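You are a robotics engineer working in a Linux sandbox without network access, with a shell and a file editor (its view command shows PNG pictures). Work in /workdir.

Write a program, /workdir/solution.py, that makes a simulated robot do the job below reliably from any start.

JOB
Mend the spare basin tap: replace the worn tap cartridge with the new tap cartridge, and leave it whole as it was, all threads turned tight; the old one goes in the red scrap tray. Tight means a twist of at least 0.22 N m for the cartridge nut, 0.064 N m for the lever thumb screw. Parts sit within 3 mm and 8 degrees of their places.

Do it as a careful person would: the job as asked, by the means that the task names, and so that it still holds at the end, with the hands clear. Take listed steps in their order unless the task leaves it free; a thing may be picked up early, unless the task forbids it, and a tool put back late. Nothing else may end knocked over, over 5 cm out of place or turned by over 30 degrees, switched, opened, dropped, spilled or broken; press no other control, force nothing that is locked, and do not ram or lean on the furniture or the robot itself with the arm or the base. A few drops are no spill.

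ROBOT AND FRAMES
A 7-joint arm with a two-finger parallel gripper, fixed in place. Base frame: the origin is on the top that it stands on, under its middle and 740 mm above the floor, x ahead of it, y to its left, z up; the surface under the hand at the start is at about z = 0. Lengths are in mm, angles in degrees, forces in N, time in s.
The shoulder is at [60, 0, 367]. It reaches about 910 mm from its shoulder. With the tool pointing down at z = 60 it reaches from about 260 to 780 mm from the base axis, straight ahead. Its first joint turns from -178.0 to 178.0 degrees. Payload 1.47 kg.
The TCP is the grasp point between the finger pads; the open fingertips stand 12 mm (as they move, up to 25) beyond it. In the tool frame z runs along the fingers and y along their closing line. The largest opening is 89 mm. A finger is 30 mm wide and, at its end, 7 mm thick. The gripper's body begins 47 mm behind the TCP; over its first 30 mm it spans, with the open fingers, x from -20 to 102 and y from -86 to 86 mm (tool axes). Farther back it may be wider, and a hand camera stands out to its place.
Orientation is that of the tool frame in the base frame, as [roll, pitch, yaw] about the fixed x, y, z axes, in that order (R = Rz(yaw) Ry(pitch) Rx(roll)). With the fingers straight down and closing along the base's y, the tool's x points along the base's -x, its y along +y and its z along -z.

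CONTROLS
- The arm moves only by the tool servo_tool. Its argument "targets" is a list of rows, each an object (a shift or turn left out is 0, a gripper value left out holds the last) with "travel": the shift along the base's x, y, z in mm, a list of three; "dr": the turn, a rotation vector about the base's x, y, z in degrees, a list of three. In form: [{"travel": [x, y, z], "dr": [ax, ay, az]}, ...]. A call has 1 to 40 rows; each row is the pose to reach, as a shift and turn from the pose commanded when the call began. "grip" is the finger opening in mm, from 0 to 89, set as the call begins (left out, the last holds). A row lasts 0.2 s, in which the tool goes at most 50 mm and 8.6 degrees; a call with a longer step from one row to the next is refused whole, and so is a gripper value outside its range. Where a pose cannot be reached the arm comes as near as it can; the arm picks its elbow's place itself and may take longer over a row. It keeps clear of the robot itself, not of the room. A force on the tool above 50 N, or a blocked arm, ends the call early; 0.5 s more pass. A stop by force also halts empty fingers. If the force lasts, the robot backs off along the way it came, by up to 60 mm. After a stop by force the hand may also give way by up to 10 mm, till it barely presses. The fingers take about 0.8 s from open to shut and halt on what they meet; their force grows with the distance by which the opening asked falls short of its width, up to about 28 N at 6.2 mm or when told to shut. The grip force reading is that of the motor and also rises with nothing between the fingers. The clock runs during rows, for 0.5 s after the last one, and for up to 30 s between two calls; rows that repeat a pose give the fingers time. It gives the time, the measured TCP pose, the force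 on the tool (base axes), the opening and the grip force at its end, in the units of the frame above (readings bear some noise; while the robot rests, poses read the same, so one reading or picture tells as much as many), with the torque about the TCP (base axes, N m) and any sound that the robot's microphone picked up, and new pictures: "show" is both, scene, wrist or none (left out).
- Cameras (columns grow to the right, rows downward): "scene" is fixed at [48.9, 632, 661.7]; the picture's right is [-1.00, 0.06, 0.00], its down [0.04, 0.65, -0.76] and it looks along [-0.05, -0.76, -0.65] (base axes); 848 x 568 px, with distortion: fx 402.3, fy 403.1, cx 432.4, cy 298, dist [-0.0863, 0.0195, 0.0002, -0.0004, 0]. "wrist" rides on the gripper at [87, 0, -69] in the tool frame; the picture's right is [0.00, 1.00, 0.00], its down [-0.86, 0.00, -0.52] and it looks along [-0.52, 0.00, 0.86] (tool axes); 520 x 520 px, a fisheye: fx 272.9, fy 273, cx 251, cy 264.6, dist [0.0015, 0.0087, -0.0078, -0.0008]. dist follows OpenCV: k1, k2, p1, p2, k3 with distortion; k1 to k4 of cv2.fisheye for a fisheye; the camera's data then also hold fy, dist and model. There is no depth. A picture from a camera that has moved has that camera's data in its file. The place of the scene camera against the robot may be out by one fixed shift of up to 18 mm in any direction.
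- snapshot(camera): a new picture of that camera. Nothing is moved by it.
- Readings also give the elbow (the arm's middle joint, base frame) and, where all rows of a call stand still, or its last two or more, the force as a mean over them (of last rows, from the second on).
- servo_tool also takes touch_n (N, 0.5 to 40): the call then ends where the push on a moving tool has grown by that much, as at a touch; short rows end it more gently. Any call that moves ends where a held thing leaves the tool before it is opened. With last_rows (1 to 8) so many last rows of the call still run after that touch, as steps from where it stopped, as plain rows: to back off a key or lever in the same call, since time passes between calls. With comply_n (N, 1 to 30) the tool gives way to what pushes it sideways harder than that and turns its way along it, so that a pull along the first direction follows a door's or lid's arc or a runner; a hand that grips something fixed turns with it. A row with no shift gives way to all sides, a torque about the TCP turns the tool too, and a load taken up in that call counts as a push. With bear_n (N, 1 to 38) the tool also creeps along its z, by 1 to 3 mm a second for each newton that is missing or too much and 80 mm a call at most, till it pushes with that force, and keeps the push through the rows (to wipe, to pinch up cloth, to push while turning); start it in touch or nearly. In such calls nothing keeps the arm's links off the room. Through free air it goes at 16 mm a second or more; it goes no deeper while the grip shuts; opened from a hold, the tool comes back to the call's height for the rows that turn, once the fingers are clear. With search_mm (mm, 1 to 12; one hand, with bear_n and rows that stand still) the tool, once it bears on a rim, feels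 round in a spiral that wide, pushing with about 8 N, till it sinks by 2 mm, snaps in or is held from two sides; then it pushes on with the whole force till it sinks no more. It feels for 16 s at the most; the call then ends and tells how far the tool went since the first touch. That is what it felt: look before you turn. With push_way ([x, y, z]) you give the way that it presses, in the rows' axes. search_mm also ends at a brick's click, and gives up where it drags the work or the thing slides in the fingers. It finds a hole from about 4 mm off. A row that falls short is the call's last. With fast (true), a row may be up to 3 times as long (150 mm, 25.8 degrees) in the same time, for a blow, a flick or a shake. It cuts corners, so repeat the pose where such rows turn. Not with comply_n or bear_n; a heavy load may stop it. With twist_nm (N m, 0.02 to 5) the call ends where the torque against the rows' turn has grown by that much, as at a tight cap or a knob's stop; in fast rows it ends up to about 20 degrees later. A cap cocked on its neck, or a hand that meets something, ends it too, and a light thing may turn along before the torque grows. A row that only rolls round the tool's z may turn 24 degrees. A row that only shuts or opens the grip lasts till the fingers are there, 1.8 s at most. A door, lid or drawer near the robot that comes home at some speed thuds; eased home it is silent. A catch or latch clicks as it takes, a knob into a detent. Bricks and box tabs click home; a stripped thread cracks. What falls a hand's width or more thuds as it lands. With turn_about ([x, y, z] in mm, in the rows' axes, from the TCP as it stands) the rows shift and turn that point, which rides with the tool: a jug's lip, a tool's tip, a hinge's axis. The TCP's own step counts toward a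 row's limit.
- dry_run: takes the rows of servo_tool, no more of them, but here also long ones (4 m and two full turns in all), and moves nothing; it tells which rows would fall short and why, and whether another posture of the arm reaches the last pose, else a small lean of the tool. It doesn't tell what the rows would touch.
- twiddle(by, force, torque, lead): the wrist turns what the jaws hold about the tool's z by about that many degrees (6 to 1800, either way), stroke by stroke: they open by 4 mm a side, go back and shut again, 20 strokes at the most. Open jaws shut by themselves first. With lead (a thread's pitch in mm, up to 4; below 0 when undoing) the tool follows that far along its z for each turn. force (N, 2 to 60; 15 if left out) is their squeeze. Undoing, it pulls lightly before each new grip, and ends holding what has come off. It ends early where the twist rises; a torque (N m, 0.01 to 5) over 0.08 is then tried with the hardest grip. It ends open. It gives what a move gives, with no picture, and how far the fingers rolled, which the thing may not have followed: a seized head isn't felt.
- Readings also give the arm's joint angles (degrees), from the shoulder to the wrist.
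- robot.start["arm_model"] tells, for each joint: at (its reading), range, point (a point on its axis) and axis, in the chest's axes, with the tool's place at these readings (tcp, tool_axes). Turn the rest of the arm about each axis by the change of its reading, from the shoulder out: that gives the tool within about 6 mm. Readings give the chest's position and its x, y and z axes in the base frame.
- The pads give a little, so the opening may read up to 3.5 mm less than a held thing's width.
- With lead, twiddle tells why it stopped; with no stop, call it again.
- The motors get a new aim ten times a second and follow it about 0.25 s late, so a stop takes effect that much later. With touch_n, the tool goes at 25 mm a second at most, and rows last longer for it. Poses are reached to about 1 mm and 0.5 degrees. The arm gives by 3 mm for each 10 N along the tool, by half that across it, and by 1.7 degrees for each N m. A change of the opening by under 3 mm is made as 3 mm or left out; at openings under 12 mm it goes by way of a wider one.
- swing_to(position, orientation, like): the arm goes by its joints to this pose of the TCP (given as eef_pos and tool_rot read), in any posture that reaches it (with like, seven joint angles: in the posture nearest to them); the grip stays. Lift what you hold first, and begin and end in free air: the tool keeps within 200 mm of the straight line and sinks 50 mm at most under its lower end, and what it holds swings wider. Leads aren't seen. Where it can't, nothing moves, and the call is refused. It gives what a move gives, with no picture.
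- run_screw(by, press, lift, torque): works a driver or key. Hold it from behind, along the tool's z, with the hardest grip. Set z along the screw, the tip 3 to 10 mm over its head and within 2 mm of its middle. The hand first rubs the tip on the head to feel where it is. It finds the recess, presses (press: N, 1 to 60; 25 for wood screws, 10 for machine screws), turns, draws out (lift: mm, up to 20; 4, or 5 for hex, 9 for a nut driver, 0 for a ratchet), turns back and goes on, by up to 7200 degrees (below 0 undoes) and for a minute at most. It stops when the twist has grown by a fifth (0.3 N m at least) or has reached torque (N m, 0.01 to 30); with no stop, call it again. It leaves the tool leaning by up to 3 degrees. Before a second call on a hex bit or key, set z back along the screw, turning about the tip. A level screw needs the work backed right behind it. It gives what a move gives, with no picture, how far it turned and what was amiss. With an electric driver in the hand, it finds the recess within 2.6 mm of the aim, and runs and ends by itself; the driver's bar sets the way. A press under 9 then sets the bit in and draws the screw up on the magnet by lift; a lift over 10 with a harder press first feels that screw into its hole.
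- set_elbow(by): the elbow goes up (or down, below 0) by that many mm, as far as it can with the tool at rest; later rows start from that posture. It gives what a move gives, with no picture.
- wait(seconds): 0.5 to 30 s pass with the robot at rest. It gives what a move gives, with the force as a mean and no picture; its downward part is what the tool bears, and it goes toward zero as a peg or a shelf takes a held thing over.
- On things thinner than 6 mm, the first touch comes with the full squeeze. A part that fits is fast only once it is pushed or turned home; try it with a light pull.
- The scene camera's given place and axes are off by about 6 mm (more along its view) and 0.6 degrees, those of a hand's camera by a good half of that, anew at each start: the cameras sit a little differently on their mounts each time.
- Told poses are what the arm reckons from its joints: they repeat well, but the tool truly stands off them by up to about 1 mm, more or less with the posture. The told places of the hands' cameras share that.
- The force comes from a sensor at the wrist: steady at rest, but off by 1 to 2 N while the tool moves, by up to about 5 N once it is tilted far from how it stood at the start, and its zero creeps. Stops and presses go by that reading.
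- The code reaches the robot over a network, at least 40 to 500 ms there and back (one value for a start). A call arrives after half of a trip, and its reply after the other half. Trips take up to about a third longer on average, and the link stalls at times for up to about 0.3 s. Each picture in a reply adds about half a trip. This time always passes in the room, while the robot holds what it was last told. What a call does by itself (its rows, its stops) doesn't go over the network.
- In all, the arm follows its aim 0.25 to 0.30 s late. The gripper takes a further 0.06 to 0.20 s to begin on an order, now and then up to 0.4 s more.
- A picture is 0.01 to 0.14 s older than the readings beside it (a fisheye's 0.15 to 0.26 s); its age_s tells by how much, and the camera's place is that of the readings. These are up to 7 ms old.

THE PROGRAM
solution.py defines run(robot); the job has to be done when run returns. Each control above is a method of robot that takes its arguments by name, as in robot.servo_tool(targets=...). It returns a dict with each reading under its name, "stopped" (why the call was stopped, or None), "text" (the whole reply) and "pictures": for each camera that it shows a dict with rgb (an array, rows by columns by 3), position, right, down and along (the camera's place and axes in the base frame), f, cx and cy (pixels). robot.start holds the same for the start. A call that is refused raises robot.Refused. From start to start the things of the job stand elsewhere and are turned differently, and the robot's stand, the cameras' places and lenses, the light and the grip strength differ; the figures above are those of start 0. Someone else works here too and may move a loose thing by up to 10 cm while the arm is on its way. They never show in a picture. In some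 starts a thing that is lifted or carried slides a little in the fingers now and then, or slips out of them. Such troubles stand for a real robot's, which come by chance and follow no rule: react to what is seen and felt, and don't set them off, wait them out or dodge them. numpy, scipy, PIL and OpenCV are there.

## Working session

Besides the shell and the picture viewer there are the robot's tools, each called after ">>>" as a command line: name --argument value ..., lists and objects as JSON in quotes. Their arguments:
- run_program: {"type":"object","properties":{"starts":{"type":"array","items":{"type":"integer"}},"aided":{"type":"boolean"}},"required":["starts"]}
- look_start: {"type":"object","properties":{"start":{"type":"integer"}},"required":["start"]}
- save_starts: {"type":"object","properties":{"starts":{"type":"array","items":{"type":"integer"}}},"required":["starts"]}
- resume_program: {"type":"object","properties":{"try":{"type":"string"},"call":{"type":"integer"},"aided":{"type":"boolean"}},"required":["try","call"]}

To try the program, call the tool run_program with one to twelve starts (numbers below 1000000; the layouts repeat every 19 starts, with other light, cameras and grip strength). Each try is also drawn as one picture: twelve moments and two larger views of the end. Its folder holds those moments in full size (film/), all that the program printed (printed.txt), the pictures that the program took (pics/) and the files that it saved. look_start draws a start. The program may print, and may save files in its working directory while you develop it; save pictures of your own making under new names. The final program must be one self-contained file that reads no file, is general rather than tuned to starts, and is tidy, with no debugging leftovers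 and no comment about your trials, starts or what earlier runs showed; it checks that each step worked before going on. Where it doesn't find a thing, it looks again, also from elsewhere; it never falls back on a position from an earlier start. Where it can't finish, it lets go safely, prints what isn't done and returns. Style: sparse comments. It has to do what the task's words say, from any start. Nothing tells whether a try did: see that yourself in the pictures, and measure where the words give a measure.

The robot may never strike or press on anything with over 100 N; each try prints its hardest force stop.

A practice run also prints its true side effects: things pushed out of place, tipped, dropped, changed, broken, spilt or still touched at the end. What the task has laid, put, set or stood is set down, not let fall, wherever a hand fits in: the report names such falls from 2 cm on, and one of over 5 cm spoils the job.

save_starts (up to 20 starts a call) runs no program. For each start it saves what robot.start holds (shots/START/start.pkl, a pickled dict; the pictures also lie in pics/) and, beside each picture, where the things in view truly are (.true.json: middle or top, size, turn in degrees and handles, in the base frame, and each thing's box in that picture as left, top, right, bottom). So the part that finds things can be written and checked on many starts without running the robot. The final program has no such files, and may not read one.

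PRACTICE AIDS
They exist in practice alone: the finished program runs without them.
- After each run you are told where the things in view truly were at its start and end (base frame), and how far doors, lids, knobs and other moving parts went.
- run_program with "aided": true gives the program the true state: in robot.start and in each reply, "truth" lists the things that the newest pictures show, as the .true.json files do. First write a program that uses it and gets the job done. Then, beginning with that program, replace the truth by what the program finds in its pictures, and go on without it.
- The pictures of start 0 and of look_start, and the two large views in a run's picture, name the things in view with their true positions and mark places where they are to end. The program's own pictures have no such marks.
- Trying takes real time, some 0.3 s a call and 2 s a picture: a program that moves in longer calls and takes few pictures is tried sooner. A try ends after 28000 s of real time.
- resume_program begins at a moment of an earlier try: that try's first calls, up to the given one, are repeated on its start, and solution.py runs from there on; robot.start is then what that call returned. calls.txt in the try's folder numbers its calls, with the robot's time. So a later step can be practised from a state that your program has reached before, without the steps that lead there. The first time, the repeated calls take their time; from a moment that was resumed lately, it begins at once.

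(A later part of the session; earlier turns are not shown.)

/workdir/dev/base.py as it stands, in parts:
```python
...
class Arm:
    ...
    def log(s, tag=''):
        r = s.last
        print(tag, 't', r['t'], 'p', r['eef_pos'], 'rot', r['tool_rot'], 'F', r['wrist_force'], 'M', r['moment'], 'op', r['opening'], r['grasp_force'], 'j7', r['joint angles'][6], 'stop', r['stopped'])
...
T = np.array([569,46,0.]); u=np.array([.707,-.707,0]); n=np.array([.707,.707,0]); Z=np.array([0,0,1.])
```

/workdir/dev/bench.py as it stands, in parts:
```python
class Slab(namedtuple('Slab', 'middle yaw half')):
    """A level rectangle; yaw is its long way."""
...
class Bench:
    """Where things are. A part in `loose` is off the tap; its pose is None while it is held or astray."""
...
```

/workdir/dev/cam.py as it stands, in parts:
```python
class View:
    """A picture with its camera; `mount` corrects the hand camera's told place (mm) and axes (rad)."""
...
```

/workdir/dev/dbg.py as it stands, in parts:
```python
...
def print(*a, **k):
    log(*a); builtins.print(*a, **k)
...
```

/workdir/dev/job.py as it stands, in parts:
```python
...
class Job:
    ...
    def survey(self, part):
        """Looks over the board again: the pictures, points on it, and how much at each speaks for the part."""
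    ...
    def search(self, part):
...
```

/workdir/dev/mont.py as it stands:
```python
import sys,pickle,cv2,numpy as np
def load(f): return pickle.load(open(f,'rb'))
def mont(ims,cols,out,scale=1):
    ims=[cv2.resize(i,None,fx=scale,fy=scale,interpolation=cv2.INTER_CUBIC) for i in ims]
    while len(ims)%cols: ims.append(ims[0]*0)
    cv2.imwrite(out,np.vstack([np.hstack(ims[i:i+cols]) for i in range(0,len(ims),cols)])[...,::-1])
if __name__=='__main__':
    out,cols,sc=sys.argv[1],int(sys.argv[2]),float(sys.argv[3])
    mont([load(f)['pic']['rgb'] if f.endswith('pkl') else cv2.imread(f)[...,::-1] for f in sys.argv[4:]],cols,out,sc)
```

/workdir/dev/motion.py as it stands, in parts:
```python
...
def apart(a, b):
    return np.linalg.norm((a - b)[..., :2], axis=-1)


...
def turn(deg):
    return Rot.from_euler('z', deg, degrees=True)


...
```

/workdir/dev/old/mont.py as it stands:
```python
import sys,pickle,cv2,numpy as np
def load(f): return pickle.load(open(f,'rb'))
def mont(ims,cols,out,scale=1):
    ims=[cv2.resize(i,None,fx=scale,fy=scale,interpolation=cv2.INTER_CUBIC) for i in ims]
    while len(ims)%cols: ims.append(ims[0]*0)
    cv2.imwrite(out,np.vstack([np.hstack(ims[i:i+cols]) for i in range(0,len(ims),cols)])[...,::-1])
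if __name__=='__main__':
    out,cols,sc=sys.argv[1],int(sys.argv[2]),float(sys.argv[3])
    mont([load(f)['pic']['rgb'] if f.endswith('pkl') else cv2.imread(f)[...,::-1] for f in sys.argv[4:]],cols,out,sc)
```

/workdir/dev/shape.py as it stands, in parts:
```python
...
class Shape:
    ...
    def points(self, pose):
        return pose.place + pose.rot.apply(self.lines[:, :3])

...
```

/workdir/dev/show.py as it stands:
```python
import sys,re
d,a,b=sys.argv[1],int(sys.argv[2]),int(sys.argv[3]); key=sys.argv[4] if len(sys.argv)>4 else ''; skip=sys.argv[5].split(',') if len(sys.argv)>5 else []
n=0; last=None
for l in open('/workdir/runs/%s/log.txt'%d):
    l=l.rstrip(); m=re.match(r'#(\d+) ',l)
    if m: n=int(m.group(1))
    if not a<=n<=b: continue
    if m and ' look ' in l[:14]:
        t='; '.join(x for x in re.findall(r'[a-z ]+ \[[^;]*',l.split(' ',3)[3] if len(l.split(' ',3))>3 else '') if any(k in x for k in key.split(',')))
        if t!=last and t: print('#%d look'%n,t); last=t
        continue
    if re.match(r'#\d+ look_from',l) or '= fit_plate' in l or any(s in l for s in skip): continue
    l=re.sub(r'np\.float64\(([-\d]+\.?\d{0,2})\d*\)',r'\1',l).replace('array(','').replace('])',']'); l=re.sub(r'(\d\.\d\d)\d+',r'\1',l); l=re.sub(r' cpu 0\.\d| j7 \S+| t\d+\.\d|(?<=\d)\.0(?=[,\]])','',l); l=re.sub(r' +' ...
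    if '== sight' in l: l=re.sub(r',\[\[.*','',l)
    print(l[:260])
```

```bash
cd /workdir; python3 dev/show.py 017_start57 440 520 "new c" "fit_pose,quality,feel_top,release<,lift<,look_from,== search" | sed 's/_call<//' | grep -v " lower_on<fit" | cut -c1-200 | head -70
```

```text
#440 look new c [388,179,45] y94 t0
 == inspect ['new cartridge'] (0.21,'[386.99 181.05 12. ] tilt 0 axis 0 x 180.0') cpu 1.2
 == recover ['new cartridge'] None cpu 6.5
#445 travel<take_cartridge {'grip': 28} p[389.5,181.1,218.9] r[-179.9,0.3,-44.8] F[0.9,0.6,-0.2] M[-0.09,0.13,-0.02] op28.1/0.2
#446 view_from<take_cartridge p[389.7,181.3,138.6] r[-180,0.3,-44.7] F[0.7,0.7,-0.3] M[-0.11,0.09,-0.01] op28.1/0.1
#448 view_from<take_cartridge p[390.1,181.2,138.6] r[179.9,0.3,45.1] F[0.8,0.7,-0.2] M[-0.11,0.1,-0.02] op28.1/0.2
 = fit_cartridge ([387.16,180.98,12. ],182.25,0.89)
#450 view_from<take_cartridge p[386.7,180.9,129.1] r[179.9,0.3,2.4] F[0.5,0.6,-0.1] M[-0.09,0.07,-0.02] op28.1/0.0
 = fit_cartridge ([387.27,180.97,12. ],11.76,0.92)
#452 take_cartridge<fit p[384.5,179.7,129.3] r[179.9,0.2,2.5] F[0.6,0.8,-0.3] M[-0.12,0.09,-0.02] op28.1/0.1
#453 lower_and_clasp<take_cartridge p[384.3,180,124.9] r[179.9,0.3,2.5] F[0.9,0.9,-0.4] M[-0.14,0.12,-0.01] op28.1/0.0
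#454 touch<lower_and_clasp {'touch_n': 4} p[384.2,180.2,80.2] r[179.9,0.3,2.5] F[0.6,0.9,-0.1] M[-0.13,0.08,-0.01] op28.1/0.0
#455 clasp<lower_and_clasp {'grip': 0} p[383.9,179.2,80.2] r[179.9,0.3,2.5] F[0.9,0.6,0] M[-0.1,0.14,-0.01] op10.0/28.1
#457 take_cartridge<fit p[383.9,179.7,79.9] r[179.9,0.3,92.2] F[0.9,0.6,-0.6] M[-0.09,0.13,-0.01] op28.1/0.1
#458 lower_and_clasp<take_cartridge p[383.8,179.6,80.2] r[179.9,0.3,92.2] F[0.8,0.8,-0.6] M[-0.13,0.12,-0.01] op28.1/0.1
#459 touch<lower_and_clasp {'touch_n': 4} p[383.8,179.6,80.2] r[179.9,0.3,92.1] F[0.8,0.7,-0.5] M[-0.11,0.11,-0.01] op28.1/0.1
#460 clasp<lower_and_clasp {'grip': 0} p[383.7,179.6,80] r[179.9,0.3,92.1] F[0.9,0.7,-0.6] M[-0.11,0.13,-0.01] op10.0/27.6
 == take_cartridge [] True cpu 2.6
#463 travel<over_tap p[638.9,-24.1,218.6] r[179.9,0.2,-44.7] F[0.5,0.6,-0.8] M[-0.1,0.08,-0.02] op10.0/27.8
#464 look new c [637,-24,183] y-45 t0
 == over_tap [] ([639.92,-23.7 ,0. ],45.49)
#466 touch<lower_on {'touch_n': 3} p[639.5,-24.1,174.9] r[-179.9,-0.2,-44.7] F[2.1,0,-0.9] M[-0.12,0.06,-0.02] op10.0/27.7 stopped in row 10: touch
#467 bear<lower_on {'bear_n': 5,'comply_n': 1.5} p[640.9,-23.2,172.7] r[179.5,0.1,-44.4] F[0.9,0.7,5.7] M[-0.18,0.27,-0.03] op10.0/28.2
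#470 touch<lower_on {'touch_n': 3} p[637.6,-23.5,186.8] r[179.8,0.7,-44.5] F[0.6,1,0.2] M[-0.1,0.13,-0.02] op10.0/28.1 stopped in row 3: touch
#473 touch<lower_on {'touch_n': 3} p[640.4,-23.9,172.8] r[-180,-0.3,-44.5] F[0.7,1.1,0.6] M[-0.15,0.13,-0.02] op10.0/28.4 stopped in row 9: touch
#474 bear<lower_on {'bear_n': 5,'comply_n': 1.5} p[641.3,-24.1,172.6] r[179.6,0.1,-44.7] F[0.1,1.2,4.2] M[-0.08,0.19,-0.04] op10.0/27.7
#477 touch<lower_on {'touch_n': 3} p[637.9,-24.2,186.3] r[-179.9,0.2,-44.6] F[1.8,0.7,0.6] M[-0.18,0.03,-0.01] op10.0/27.8 stopped in row 3: touch
#480 touch<lower_on {'touch_n': 3} p[640.8,-23.4,172.6] r[179.8,-0.1,-44.2] F[0.7,1,-0.1] M[-0.13,0.1,-0.02] op10.0/28.4 stopped in row 9: touch
#481 bear<lower_on {'bear_n': 5,'comply_n': 1.5} p[641.5,-23,172.5] r[179.1,-0.2,-44.5] F[0.7,1.6,4] M[-0.08,0.19,-0.03] op10.0/28.1
#484 touch<lower_on {'touch_n': 3} p[640.2,-23,185.1] r[179.9,-0.1,-44.6] F[1.3,-0.1,0.3] M[-0.23,0.11,-0.01] op10.0/27.9 stopped in row 4: touch
#487 touch<lower_on {'touch_n': 3} p[639.5,-24.5,178.8] r[-179.8,0,-44.5] F[3.5,1.4,-0.8] M[-0.23,-0.01,-0.02] op10.0/28.0 stopped in row 6: touch
#488 bear<lower_on {'bear_n': 5,'comply_n': 1.5} p[641.6,-24.8,172.5] r[179.1,1.6,-44.4] F[1.3,1.7,5.7] M[-0.17,0.16,-0.03] op10.0/27.4
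#491 touch<lower_on {'touch_n': 3} p[636.4,-21.3,186.9] r[-179.7,0.2,-44.4] F[0.7,0.9,0.4] M[-0.11,0.16,-0.03] op10.0/27.9 stopped in row 3: touch
#494 touch<lower_on {'touch_n': 3} p[641.4,-26.6,186.6] r[179.9,0,-44.4] F[0.5,1.3,0] M[-0.14,0.11,-0.02] op10.0/27.5 stopped in row 4: touch
#497 touch<lower_on {'touch_n': 3} p[638.6,-22.9,185.4] r[-180,-0.6,-44.4] F[2.1,-0.2,0.2] M[-0.19,0.04,-0.01] op10.0/27.7 stopped in row 5: touch
#500 touch<lower_on {'touch_n': 3} p[641.6,-23.9,184.2] r[179.8,0.5,-44.4] F[0.4,1,-0.6] M[-0.14,0.12,-0.01] op10.0/27.9 stopped in row 5: touch
#503 touch<lower_on {'touch_n': 3} p[639.4,-21.6,186.6] r[-180,0.1,-44.9] F[1,0.1,0.1] M[-0.19,0.09,-0.01] op10.0/27.4 stopped in row 4: touch
#506 touch<lower_on {'touch_n': 3} p[640.7,-25.9,185.5] r[-179.9,0.2,-44.4] F[0.4,1.2,-0.3] M[-0.09,0.09,-0.01] op10.0/28.4 stopped in row 5: touch
#509 touch<lower_on {'touch_n': 3} p[636.7,-20.8,186.8] r[179.8,-0.2,-44.4] F[0.5,0.8,0.4] M[-0.11,0.13,-0.02] op10.0/27.5 stopped in row 4: touch
#512 touch<lower_on {'touch_n': 3} p[643.3,-26.6,186.7] r[-179.8,0.1,-44.4] F[0.6,1.1,0.2] M[-0.15,0.09,-0.02] op10.0/28.1 stopped in row 4: touch
TROUBLE fit ['new cartridge',0] it does not go on call 513
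#514 park<withdraw p[642.8,-26.2,220.4] r[179.9,-0.3,-44.4] F[0.8,0.8,-0.9] M[-0.11,0.14,-0.03] op10.0/28.4
 == free_places ['new cartridge'] [([591.85,106.39,81. ],225.49),([563.82,91.76,81. ],255.49)]
#515 travel<park p[591.6,106.5,219.8] r[179.9,-0.2,45.1] F[0.8,0.8,-0.6] M[-0.11,0.11,-0.02] op10.0/27.7
#516 put_down<park p[590.9,107,140.8] r[179.9,-0.2,45.1] F[0.9,0.6,-0.8] M[-0.09,0.15,-0.02] op10.0/28.1
#517 touch<put_down {'touch_n': 3} p[591.1,106.4,97.1] r[179.9,-0.2,45.1] F[0.9,0.8,-0.3] M[-0.11,0.12,-0.02] op10.0/28.1
#518 touch<put_down {'touch_n': 2} p[591.6,106.5,79.7] r[179.9,-0.2,45.1] F[0.9,0.8,-0.3] M[-0.12,0.16,-0.02] op10.0/28.1 stopped in row 10: touch
#520 put_down<park p[591.5,106.9,135] r[-179.8,0,45.1] F[0.9,0.7,-0.7] M[-0.1,0.13,-0.02] op28.1/0.0
 == put_down [] [591.6 106.5 12. ] tilt 0 axis 158 x 135.5
```

```bash
cd /workdir; python3 dev/show.py 017_start56 1043 1135 "nut" "fit_pose,quality,feel_top<,release<,lift<,look_from,== search" | sed 's/_call<//' | grep -v " lower_on<fit" | cut -c1-200 | head -60
```

```text
#1043 travel<over_tap {'grip': 0} p[385.3,513,219] r[-180,0,90.2] F[-0.1,0,0] M[-0.04,-0.02,0.02] op0.0/20.5
TROUBLE fit ['cartridge nut',0] it slipped out of the fingers call 1043
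#1044 withdraw p[384.8,512.7,249.8] r[-180,0,90.2] F[-0.1,0.4,-0.2] M[-0.11,-0.02,0.02] op0.0/20.2
#1045 travel<over_tap p[521.2,484.2,219.8] r[-180,0,90.2] F[-0.5,-0.1,-0.1] M[-0.02,-0.08,0.02] op0.0/20.7
#1046 look  c nut [262,541,25] y115 t0
 == over_tap [] ([520.85,485.63,0. ],90.35)
#1049 touch<feel_top {'touch_n': 2.5} p[520.6,485.8,158.8] r[-180,0,90.2] F[0,0.1,0.1] M[-0.06,0,0.02] op19.9/0.0
 == feel_top ['cartridge nut'] -inf
#1050 recover<fit p[520.2,485,168.8] r[-180,0,90.2] F[-0.1,-0.3,-0.2] M[0,-0.02,0.02] op19.9/0.0
 == inspect ['cartridge nut'] (0.41,'[263.4 541.5 12. ] tilt 0 axis 0 x 68.9') cpu 1.6
 == recover ['cartridge nut'] None cpu 16.3
#1068 travel<take {'grip': 59} p[263.4,541.5,219.6] r[180,0.2,31.4] F[-0.2,0,0.1] M[-0.04,-0.03,0.02] op58.8/0.1
#1069 travel<take {'grip': 59} p[262.8,541,219.5] r[-180,0.2,23.9] F[-0.2,-0.2,0] M[-0.01,-0.03,0.03] op58.8/0.0
#1070 take<fit p[262.7,541.6,95.6] r[-180,0.2,24] F[0.1,-0.2,0.2] M[-0.01,0.01,0.03] op58.8/0.2
 == sight ['cartridge nut'] ('[265.2 543.15 12. ] tilt 0 axis 0 x 68.9'
#1072 take<fit p[265.6,543,96] r[-180,0.2,24] F[-0.8,0,0.4] M[-0.04,-0.13,0.03] op58.8/0.1
 == sight ['cartridge nut'] ('[264.55 543.15 12. ] tilt 0 axis 0 x 68.9'
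#1074 take<fit p[261.6,542.9,96.1] r[180,0.1,24.1] F[-0.4,0.6,0.3] M[-0.12,-0.07,0.02] op58.8/0.1
#1075 lower_and_clasp<take p[262,543.6,86.5] r[180,0.1,24.1] F[-0.6,0.1,0.1] M[-0.05,-0.1,0.02] op58.8/0.0
#1076 touch<lower_and_clasp {'touch_n': 4} p[261.7,543.5,40.9] r[180,0.2,24] F[-0.4,0.1,-0.1] M[-0.05,-0.06,0.02] op58.8/0.1
#1077 clasp<lower_and_clasp {'grip': 0} p[261.9,543.1,40.7] r[180,0.2,24] F[-0.3,0.1,0] M[-0.05,-0.03,0.03] op40.9/27.5
 == take ['cartridge nut'] True
#1080 travel<over_tap p[521.1,485.1,220] r[179.8,-0.1,90.1] F[-0.5,-0.2,-1] M[-0.02,-0.07,0.02] op40.9/27.8
#1081 look  c nut [521,485,198] y-180 t0
 == over_tap [] ([521.03,484.89,0. ],90.31)
#1083 touch<lower_on {'touch_n': 3} p[520.4,485.1,150.5] r[179.9,0,90.6] F[-0.3,0.1,0] M[-0.07,0.02,0.05] op40.9/27.8 stopped in row 12: touch
#1084 bear<lower_on {'bear_n': 5,'comply_n': 1.5} p[520.4,485.4,150.4] r[179.9,-0.2,90.1] F[-1,-0.7,5.1] M[-0.09,0.09,-0.01] op41.3/28.0
#1087 touch<lower_on {'touch_n': 3} p[520,484.2,150.7] r[-179.9,0,90.5] F[0.6,3,-0.1] M[-0.09,-0.01,0.02] op41.3/27.8 stopped in row 8: touch
#1088 bear<lower_on {'bear_n': 5,'comply_n': 1.5} p[520,484.4,150.5] r[-179.7,0.1,90.5] F[0.3,1,3.5] M[0.03,0.04,0] op41.3/27.7
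#1091 touch<lower_on {'touch_n': 3} p[520,484.8,151.7] r[-179.6,0.1,90.5] F[-0.9,-0.6,-0.6] M[-0.09,-0.05,0.02] op41.3/28.0 stopped in row 7: touch
#1092 bear<lower_on {'bear_n': 5,'comply_n': 1.5} p[519.8,484.3,150.5] r[-179.7,0.2,90.3] F[-1.2,-0.9,4.8] M[0.03,-0.14,0] op41.3/28.5
#1095 touch<lower_on {'touch_n': 3} p[522,483.9,153.4] r[-179.7,0.2,90.3] F[-0.4,0.2,0.9] M[-0.06,-0.01,0.02] op41.3/28.1 stopped in row 7: touch
#1098 touch<lower_on {'touch_n': 3} p[519.6,484,150.4] r[-179.8,0.3,90.3] F[-1.2,-2.6,0.8] M[-0.07,-0.01,0.02] op41.3/27.7 stopped in row 9: touch
#1099 bear<lower_on {'bear_n': 5,'comply_n': 1.5} p[519.5,484,150.4] r[-179.9,0.2,90.4] F[0.4,-1.9,4.7] M[-0.1,0.08,0] op41.3/27.6
#1102 touch<lower_on {'touch_n': 3} p[519.1,483.5,150.3] r[-179.9,0.2,90.5] F[-0.2,-0.3,-0.1] M[-0.05,-0.06,0.01] op41.3/28.2 stopped in row 8: touch
#1103 bear<lower_on {'bear_n': 5,'comply_n': 1.5} p[519.2,483.5,150.3] r[-179.9,0.2,90.1] F[-1.7,-2.4,6] M[-0.16,-0.19,0.02] op41.3/27.2
#1106 touch<lower_on {'touch_n': 3} p[522,485.2,153.3] r[-179.8,0.2,90.6] F[-0.2,0,0.7] M[-0.07,0.02,0.03] op41.3/28.4 stopped in row 7: touch
#1109 touch<lower_on {'touch_n': 3} p[519.4,483.4,150.5] r[-179.5,0,90.7] F[-1.5,2.3,-1.3] M[-0.05,-0.01,0.01] op41.3/27.8 stopped in row 9: touch
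#1110 bear<lower_on {'bear_n': 5,'comply_n': 1.5} p[519.4,483.5,150.5] r[-179.4,0.1,90.2] F[-1.6,-0.2,4.8] M[-0.09,-0.15,0] op41.3/28.2
#1113 touch<lower_on {'touch_n': 3} p[520.2,487.3,153.2] r[-179.7,0.4,90.6] F[-0.1,0,0.4] M[-0.04,0.05,0.03] op41.3/28.2 stopped in row 7: touch
#1116 touch<lower_on {'touch_n': 3} p[522.6,482.5,153.4] r[179.9,0,90.1] F[0,-0.1,0.4] M[-0.03,0.04,0.03] op40.9/27.9 stopped in row 9: touch
#1119 touch<lower_on {'touch_n': 3} p[518.8,487.4,153.4] r[179.9,0,90.1] F[0,0.4,0] M[-0.07,0.04,0.03] op40.9/27.2 stopped in row 8: touch
#1122 touch<lower_on {'touch_n': 3} p[519.3,482.9,150.3] r[-179.6,0,90.6] F[-0.2,0.7,-0.1] M[-0.12,0.04,0.04] op40.9/27.5 stopped in row 9: touch
#1123 bear<lower_on {'bear_n': 5,'comply_n': 1.5} p[519.3,482.8,150.3] r[-179.6,-0.2,90.5] F[-0.6,-1.1,4.3] M[-0.07,0.12,0] op40.9/27.6
#1126 touch<lower_on {'touch_n': 3} p[520.9,486.2,153.4] r[180,0.4,90.5] F[-1.1,-0.8,0.5] M[-0.1,0.01,0.03] op40.9/28.1 stopped in row 7: touch
#1129 touch<lower_on {'touch_n': 3} p[522.3,481.2,153.3] r[-179.9,0,90.4] F[-0.4,-0.1,0.5] M[-0.07,-0.02,0.04] op40.9/27.5 stopped in row 9: touch
#1132 touch<lower_on {'touch_n': 3} p[520.4,488.6,165.5] r[-179.8,0.1,90.4] F[-2,-2.1,-0.6] M[-0.1,-0.06,0.03] op40.9/27.5 stopped in row 4: touch
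TROUBLE fit ['cartridge nut',1] it does not go on call 1133
#1134 park<withdraw p[520.1,488.8,219.5] r[179.7,-0.4,89.9] F[-0.2,0.4,-1.3] M[-0.11,-0.03,0.04] op40.9/28.4
 == free_places ['cartridge nut'] [([382.,510.,41.],270.31),([372.,500.,41.],240.31)]
#1135 travel<park p[381.7,510.3,219] r[179.7,-0.4,89.9] F[0.3,0.3,-0.7] M[-0.08,0.04,0.03] op40.9/27.9
```

```bash
cd /workdir; cat dev/t15.py; grep -n "^#[0-9]* look " runs/017_start55/log.txt | cut -c1-50 | sed -n '1,8p;18,32p'; grep "== locate_tap" runs/017_start55/log.txt | cut -c1-400
```

```text
# offline check of survey/search candidates on logged pictures
import sys, pickle, glob
src=''.join(open('/workdir/dev/%s.py'%n).read() for n in 'motion cam coarse plate shape find parts bench job'.split())
exec(src)
import time
np.set_printoptions(precision=2, suppress=True)
d=sys.argv[1]; nums=[int(a) for a in sys.argv[2:]]
L=lambda n: pickle.load(open(f'{d}/v{n:03d}.pkl','rb'))
files=sorted(int(f[-7:-4]) for f in glob.glob(d+'/v???.pkl'))
mount=L(nums[0])['mount']; T=L(files[3])['truth']; b=T['tap repair board']
j=Job.__new__(Job); j.bench=B=Bench(); B.board=Slab(at(b['centre'],12.), b['yaw']+180, BOARD_HALF)
B.axis=at(T['tap dome']['centre'],0); B.plate=Slab(B.axis+25*way(b['yaw']-90), b['yaw']+180, PLATE_HALF); B.loose={SCREW:None}
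j.overviews=[((),View(L(o)['pic'],mount)) for o in files[1:5]]
it=iter(nums); j.look_from=lambda **k: View(L(next(it))['pic'],mount); j.hand=None
t=time.time(); views,points,signs=j.survey(SCREW); print(time.time()-t, B.tray)
peaks = (signs == cv2.dilate(signs, np.ones((21, 21)))) & (signs > 0.03)
print([(round(float(s),2),p[:2].round().tolist()) for s,p in sorted(zip(signs[peaks],points[peaks]),key=first,reverse=True)][:20])
4:#2 look _call<look<look_from new c [523,148,45] 
9:#5 look _call<look<look_from new c [523,148,45] 
12:#8 look _call<look<look_from new c [523,148,45]
14:#10 look _call<look<look_from new c [523,148,45
16:#12 look _call<look<look_from new c [523,148,45
18:#14 look _call<look<look_from new c [523,148,45
22:#16 look _call<look<over_tap new c [523,148,45]
46:#35 look _call<look<over_tap new c [523,148,45]
201:#160 look _call<look<look_from new c [523,148,
212:#169 look _call<look<look_from new c [523,148,
216:#171 look _call<look<look_from new c [523,148,
219:#174 look _call<look<view_from new c [523,148,
221:#176 look _call<look<view_from new c [523,148,
224:#178 look _call<look<view_from new c [523,148,
239:#191 look _call<look<over_tap new c [641,-24,1
259:#205 look _call<look<sight new c [641,-23,128]
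270:#213 look _call<look<over_tap new c [641,-23,1
295:#232 look _call<look<sight new c [641,-23,127]
306:#240 look _call<look<over_tap new c [641,-23,1
326:#254 look _call<look<sight new c [641,-23,127]
343:#266 look _call<look<over_tap new c [641,-23,1
354:#274 look _call<look<look_from new c [641,-23,
357:#277 look _call<look<look_from new c [641,-23,
   == locate_tap [] (array([639.61, -23.07,   0.  ]), np.float64(45.583291216483595), array([-3.79, -0.75, -2.15]), array([-0.24,  0.34,  0.05]), Slab(middle=array([391.91, 175.74,   0.  ]), yaw=135.99998474121094, half=(55.0, 45.0)), '[523.2  149.46  12.  ] tilt 0 axis 0 x 0.0') cpu 2.4
```

```bash
cd /workdir; cat > dev/replay.py <<'EOF'
# offline replay of logged surveys
import sys, pickle, glob, re, time
exec(''.join(open('/workdir/dev/%s.py'%n).read() for n in 'motion cam coarse plate shape find parts bench job'.split()))
np.set_printoptions(precision=2, suppress=True)
NAMES={SCREW:'lever thumb screw',LEVER:'tap lever',DOME:'tap dome',NUT:'cartridge nut',WORN:'worn tap cartridge',NEW:'new tap cartridge'}
def cases(pattern):
    for d in sorted(glob.glob('/workdir/runs/'+pattern)):
        L=open(d+'/log.txt').read().split('\n'); cur=[]; ins=[]; prev=''; part=None; out=[]
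        for l in L:
            m=re.match(r'#(\d+) look ',l)
            if m:
                n=int(m.group(1))
                if 'survey' in prev:
                    if len(cur)==4: cur=[]
                    cur.append(n)
                    if len(cur)==4: out.append(dict(dir=d,views=cur,ins=[],part=None))
                elif 'inspect' in prev and out: out[-1]['ins'].append(n)
            m=re.search(r"== inspect \['(.*?)'\]",l)
            if m and out and not out[-1]['part']: out[-1]['part']=[p for p in NAMES if p.name==m.group(1)][0]
            if re.match(r'#\d+ ',l) and ' look ' not in l[:14]: prev=l
        seen=set()
        for c in out:
            if not c['part']: continue
            c['T']={}
            for n in c['views']: c['T'].update(load(c,n)['truth'])
            t=c['T'].get(NAMES[c['part']])
            key=t and (c['part'],round(t['centre'][0]/8),round(t['centre'][1]/8),round(t['tilt']/10))
            if t and key not in seen: seen.add(key); c['t']=t; yield c
def load(c,n): return pickle.load(open(f"{c['dir']}/v{n:03d}.pkl",'rb'))
def job(c):
    files=sorted(int(f.split('/v')[-1][:-4]) for f in glob.glob(c['dir']+'/v*.pkl'))
    mount=load(c,c['views'][0])['mount']; T0=load(c,files[3])['truth']; b=T0['tap repair board']; T=c['T']
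    j=Job.__new__(Job); j.bench=B=Bench(); B.board=Slab(at(b['centre'],12.), b['yaw']+180, BOARD_HALF)
    B.axis=at(T0['tap dome']['centre'],0); B.plate=Slab(B.axis+25*way(b['yaw']-90), b['yaw']+180, PLATE_HALF); B.loose={}
    for p,name in NAMES.items():
        t=T.get(name)
        if t and t['centre'][2]<90:
            place=at(t['centre'],t['foot_top_z'][0]); rot=turn(t['yaw']-90)
            B.loose[p]=Pose(place-(rot.apply((31,0,0)) if p is LEVER else 0),rot)
    B.loose[c['part']]=None
    j.overviews=[((),View(load(c,o)['pic'],mount)) for o in files[1:5]]
    it=iter(c['views']); j.look_from=lambda **k: View(load(c,next(it))['pic'],mount)
    j.hand=type('H',(),dict(load=0))(); j.mount=mount
    return j
def off(c,pose):
    P=c['part'].shape.points(pose); return apart((P.min(0)+P.max(0))/2,np.array(c['t']['centre'],float))
EOF
cat > dev/t16.py <<'EOF'
exec(open('/workdir/dev/replay.py').read())
for c in cases(sys.argv[1]):
    j=job(c); views,points,signs=j.survey(c['part'])
    peaks = (signs == cv2.dilate(signs, np.ones((21, 21)))) & (signs > 0.03)
    C=np.array(c['t']['centre'],float)
    print(c['dir'][-7:],c['views'][0],c['part'].name,C,'t',c['t']['tilt'],[(round(float(s),2),int(apart(p,C))) for s,p in sorted(zip(signs[peaks],points[peaks]),key=first,reverse=True)][:8])
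    if len(sys.argv)>2: cv2.imwrite('/tmp/s_%s_%d.png'%(c['dir'][-2:],c['views'][0]),np.clip(signs*500,0,255))
EOF
python3 dev/t16.py '017*' 1
```

```text
start50 79 thumb screw [375. 572.  21.] t 30 [(1.29, 2)]
start50 111 thumb screw [388. 578.  22.] t 0 [(0.76, 2)]
start51 178 worn cartridge [523. 159.  25.] t 90 [(0.8, 30), (0.71, 286), (0.47, 151), (0.43, 278), (0.37, 91), (0.3, 233), (0.22, 99), (0.16, 118)]
start52 287 dome [585. 121.  32.] t 0 [(1.39, 3), (0.98, 85), (0.5, 87), (0.44, 234), (0.18, 243), (0.13, 187), (0.13, 160), (0.12, 278)]
start53 79 thumb screw [581. -32.  37.] t 30 [(0.72, 0), (0.04, 490), (0.03, 215), (0.03, 569)]
start53 114 thumb screw [634. -88.  22.] t 0 [(0.84, 3), (0.05, 657), (0.03, 400)]
start53 229 cartridge nut [ 632. -168.   25.] t 0 [(1.93, 5), (0.6, 186), (0.46, 356), (0.34, 221), (0.3, 263), (0.26, 326), (0.23, 101), (0.2, 144)]
start53 263 worn cartridge [485. 104.  29.] t 80 [(0.75, 23), (0.47, 237), (0.43, 95), (0.34, 200), (0.27, 168), (0.26, 189), (0.17, 283), (0.16, 128)]
start53 368 dome [445. 198.  32.] t 0 [(1.21, 12), (1.01, 81), (0.64, 180), (0.56, 328), (0.45, 115), (0.34, 286), (0.19, 309), (0.19, 283)]
start54 94 lever [ 587. -109.   19.] t 179 [(1.14, 34), (1.06, 18), (0.48, 356), (0.33, 275), (0.18, 283), (0.16, 145), (0.15, 355), (0.12, 246)]
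start54 126 lever [720. -23.  23.] t 175 [(1.48, 37), (1.18, 21), (0.48, 281), (0.33, 133), (0.18, 277), (0.15, 240), (0.12, 217), (0.05, 282)]
start54 161 lever [721. -20.  23.] t 175 [(1.45, 35), (0.48, 279), (0.33, 131), (0.18, 276), (0.15, 237), (0.12, 216), (0.05, 282)]
start55 274 lever [ 717. -104.   27.] t 39 [(1.31, 318), (0.67, 25), (0.52, 250), (0.47, 150), (0.17, 219), (0.16, 71), (0.08, 694), (0.08, 222)]
start56 82 thumb screw [452. 517.  39.] t 90 [(0.53, 2)]
start56 117 thumb screw [380. 565.  23.] t 90 [(1.06, 1)]
start56 150 thumb screw [390. 579.  21.] t 31 [(0.86, 4)]
start56 183 thumb screw [381. 580.  22.] t 0 [(0.83, 2), (0.05, 293)]
start56 224 thumb screw [381. 564.  21.] t 30 [(1.31, 2), (0.03, 469)]
start56 290 thumb screw [379. 566.  21.] t 30 [(1.18, 2), (0.07, 343), (0.05, 247), (0.04, 203), (0.04, 406)]
start56 358 thumb screw [382. 565.  21.] t 30 [(1.05, 3), (0.05, 514)]
start56 692 thumb screw [381. 581.  22.] t 0 [(0.73, 1), (0.52, 333), (0.41, 142), (0.37, 80), (0.35, 170), (0.35, 131), (0.28, 71), (0.25, 163)]
start56 831 new cartridge [391. 521.  23.] t 90 [(1.34, 19)]
start56 866 new cartridge [155. 610.  45.] t 0 [(1.0, 11)]
start56 914 new cartridge [379. 491.  23.] t 90 [(1.32, 7)]
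start56 948 new cartridge [381. 508.  23.] t 90 [(1.37, 17)]
start56 982 new cartridge [142. 602.  45.] t 0 [(1.05, 12)]
start56 1054 cartridge nut [262. 541.  25.] t 0 [(1.28, 10), (1.15, 133), (0.47, 186), (0.34, 174), (0.3, 82), (0.24, 342), (0.19, 370), (0.18, 291)]
start56 1145 cartridge nut [382. 509.  25.] t 0 [(1.97, 2), (0.47, 125), (0.33, 109), (0.23, 224), (0.19, 247), (0.17, 179), (0.17, 186), (0.14, 216)]
start57 94 lever [508. 128.  28.] t 1 [(1.13, 63), (1.0, 10), (1.0, 37), (0.52, 101), (0.48, 165), (0.46, 136), (0.43, 320), (0.14, 321)]
start57 202 cartridge nut [401. 101.  25.] t 0 [(1.36, 12), (1.14, 163), (0.5, 211), (0.48, 274), (0.46, 245), (0.42, 415), (0.36, 209), (0.31, 137)]
start57 237 worn cartridge [495. 230.  49.] t 0 [(1.05, 5), (0.92, 157), (0.46, 205), (0.41, 364), (0.41, 133), (0.4, 215), (0.3, 353), (0.27, 236)]
start57 394 new cartridge [581. 128.  23.] t 90 [(1.32, 17)]
start57 429 new cartridge [388. 179.  45.] t 0 [(1.02, 10)]
start57 524 new cartridge [592. 105.  45.] t 0 [(0.9, 6)]
start58 80 thumb screw [693. -21.  21.] t 30 [(0.78, 5)]
start58 113 thumb screw [694. -30.  22.] t 0 [(0.72, 4)]
start58 146 thumb screw [693. -32.  21.] t 30 [(1.04, 1), (0.05, 377)]
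start58 194 thumb screw [549. 236.  22.] t 0 [(0.88, 3)]
start58 242 dome [561. 234.  37.] t 90 [(0.98, 22), (0.76, 274), (0.62, 124), (0.43, 82), (0.43, 241), (0.2, 285), (0.13, 177), (0.11, 167)]
start59 134 dome [ 717. -128.   32.] t 180 [(1.21, 18), (0.55, 36), (0.48, 420), (0.4, 275), (0.29, 440), (0.15, 371), (0.15, 214), (0.14, 369)]
start59 171 dome [493. 364.  37.] t 90 [(1.19, 24), (0.48, 139), (0.4, 318), (0.24, 99), (0.15, 230), (0.15, 329), (0.14, 206), (0.11, 262)]
start59 226 dome [454. 340.  32.] t 0 [(0.91, 30), (0.76, 21), (0.48, 160), (0.4, 334), (0.24, 103), (0.15, 254), (0.14, 185), (0.14, 331)]
start60 96 lever [841. -40.  23.] t 175 [(0.86, 35), (0.5, 302), (0.45, 124), (0.15, 232), (0.15, 122), (0.12, 112), (0.08, 169), (0.06, 241)]
start61 90 lever [789.  61.  27.] t 0 [(1.32, 32), (0.45, 241), (0.41, 245), (0.15, 172), (0.13, 146), (0.12, 138), (0.08, 175), (0.07, 318)]
start61 197 cartridge nut [507. 192.  25.] t 0 [(1.91, 2), (0.44, 101), (0.26, 245), (0.24, 240), (0.22, 257), (0.17, 187), (0.17, 276), (0.16, 99)][ WARN:0@0.812] global loadsave.cpp:1063 imwrite_ Unsupported depth image for selected encoder is fallbacked to CV_8U.
```

```bash
cd /workdir; python3 dev/mont.py /tmp/m.png 2 1 /tmp/s_55_274.png /tmp/s_51_178.png /tmp/s_58_242.png /tmp/s_59_226.png /tmp/s_57_237.png /tmp/s_54_94.png
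```

```text
(no output)
```

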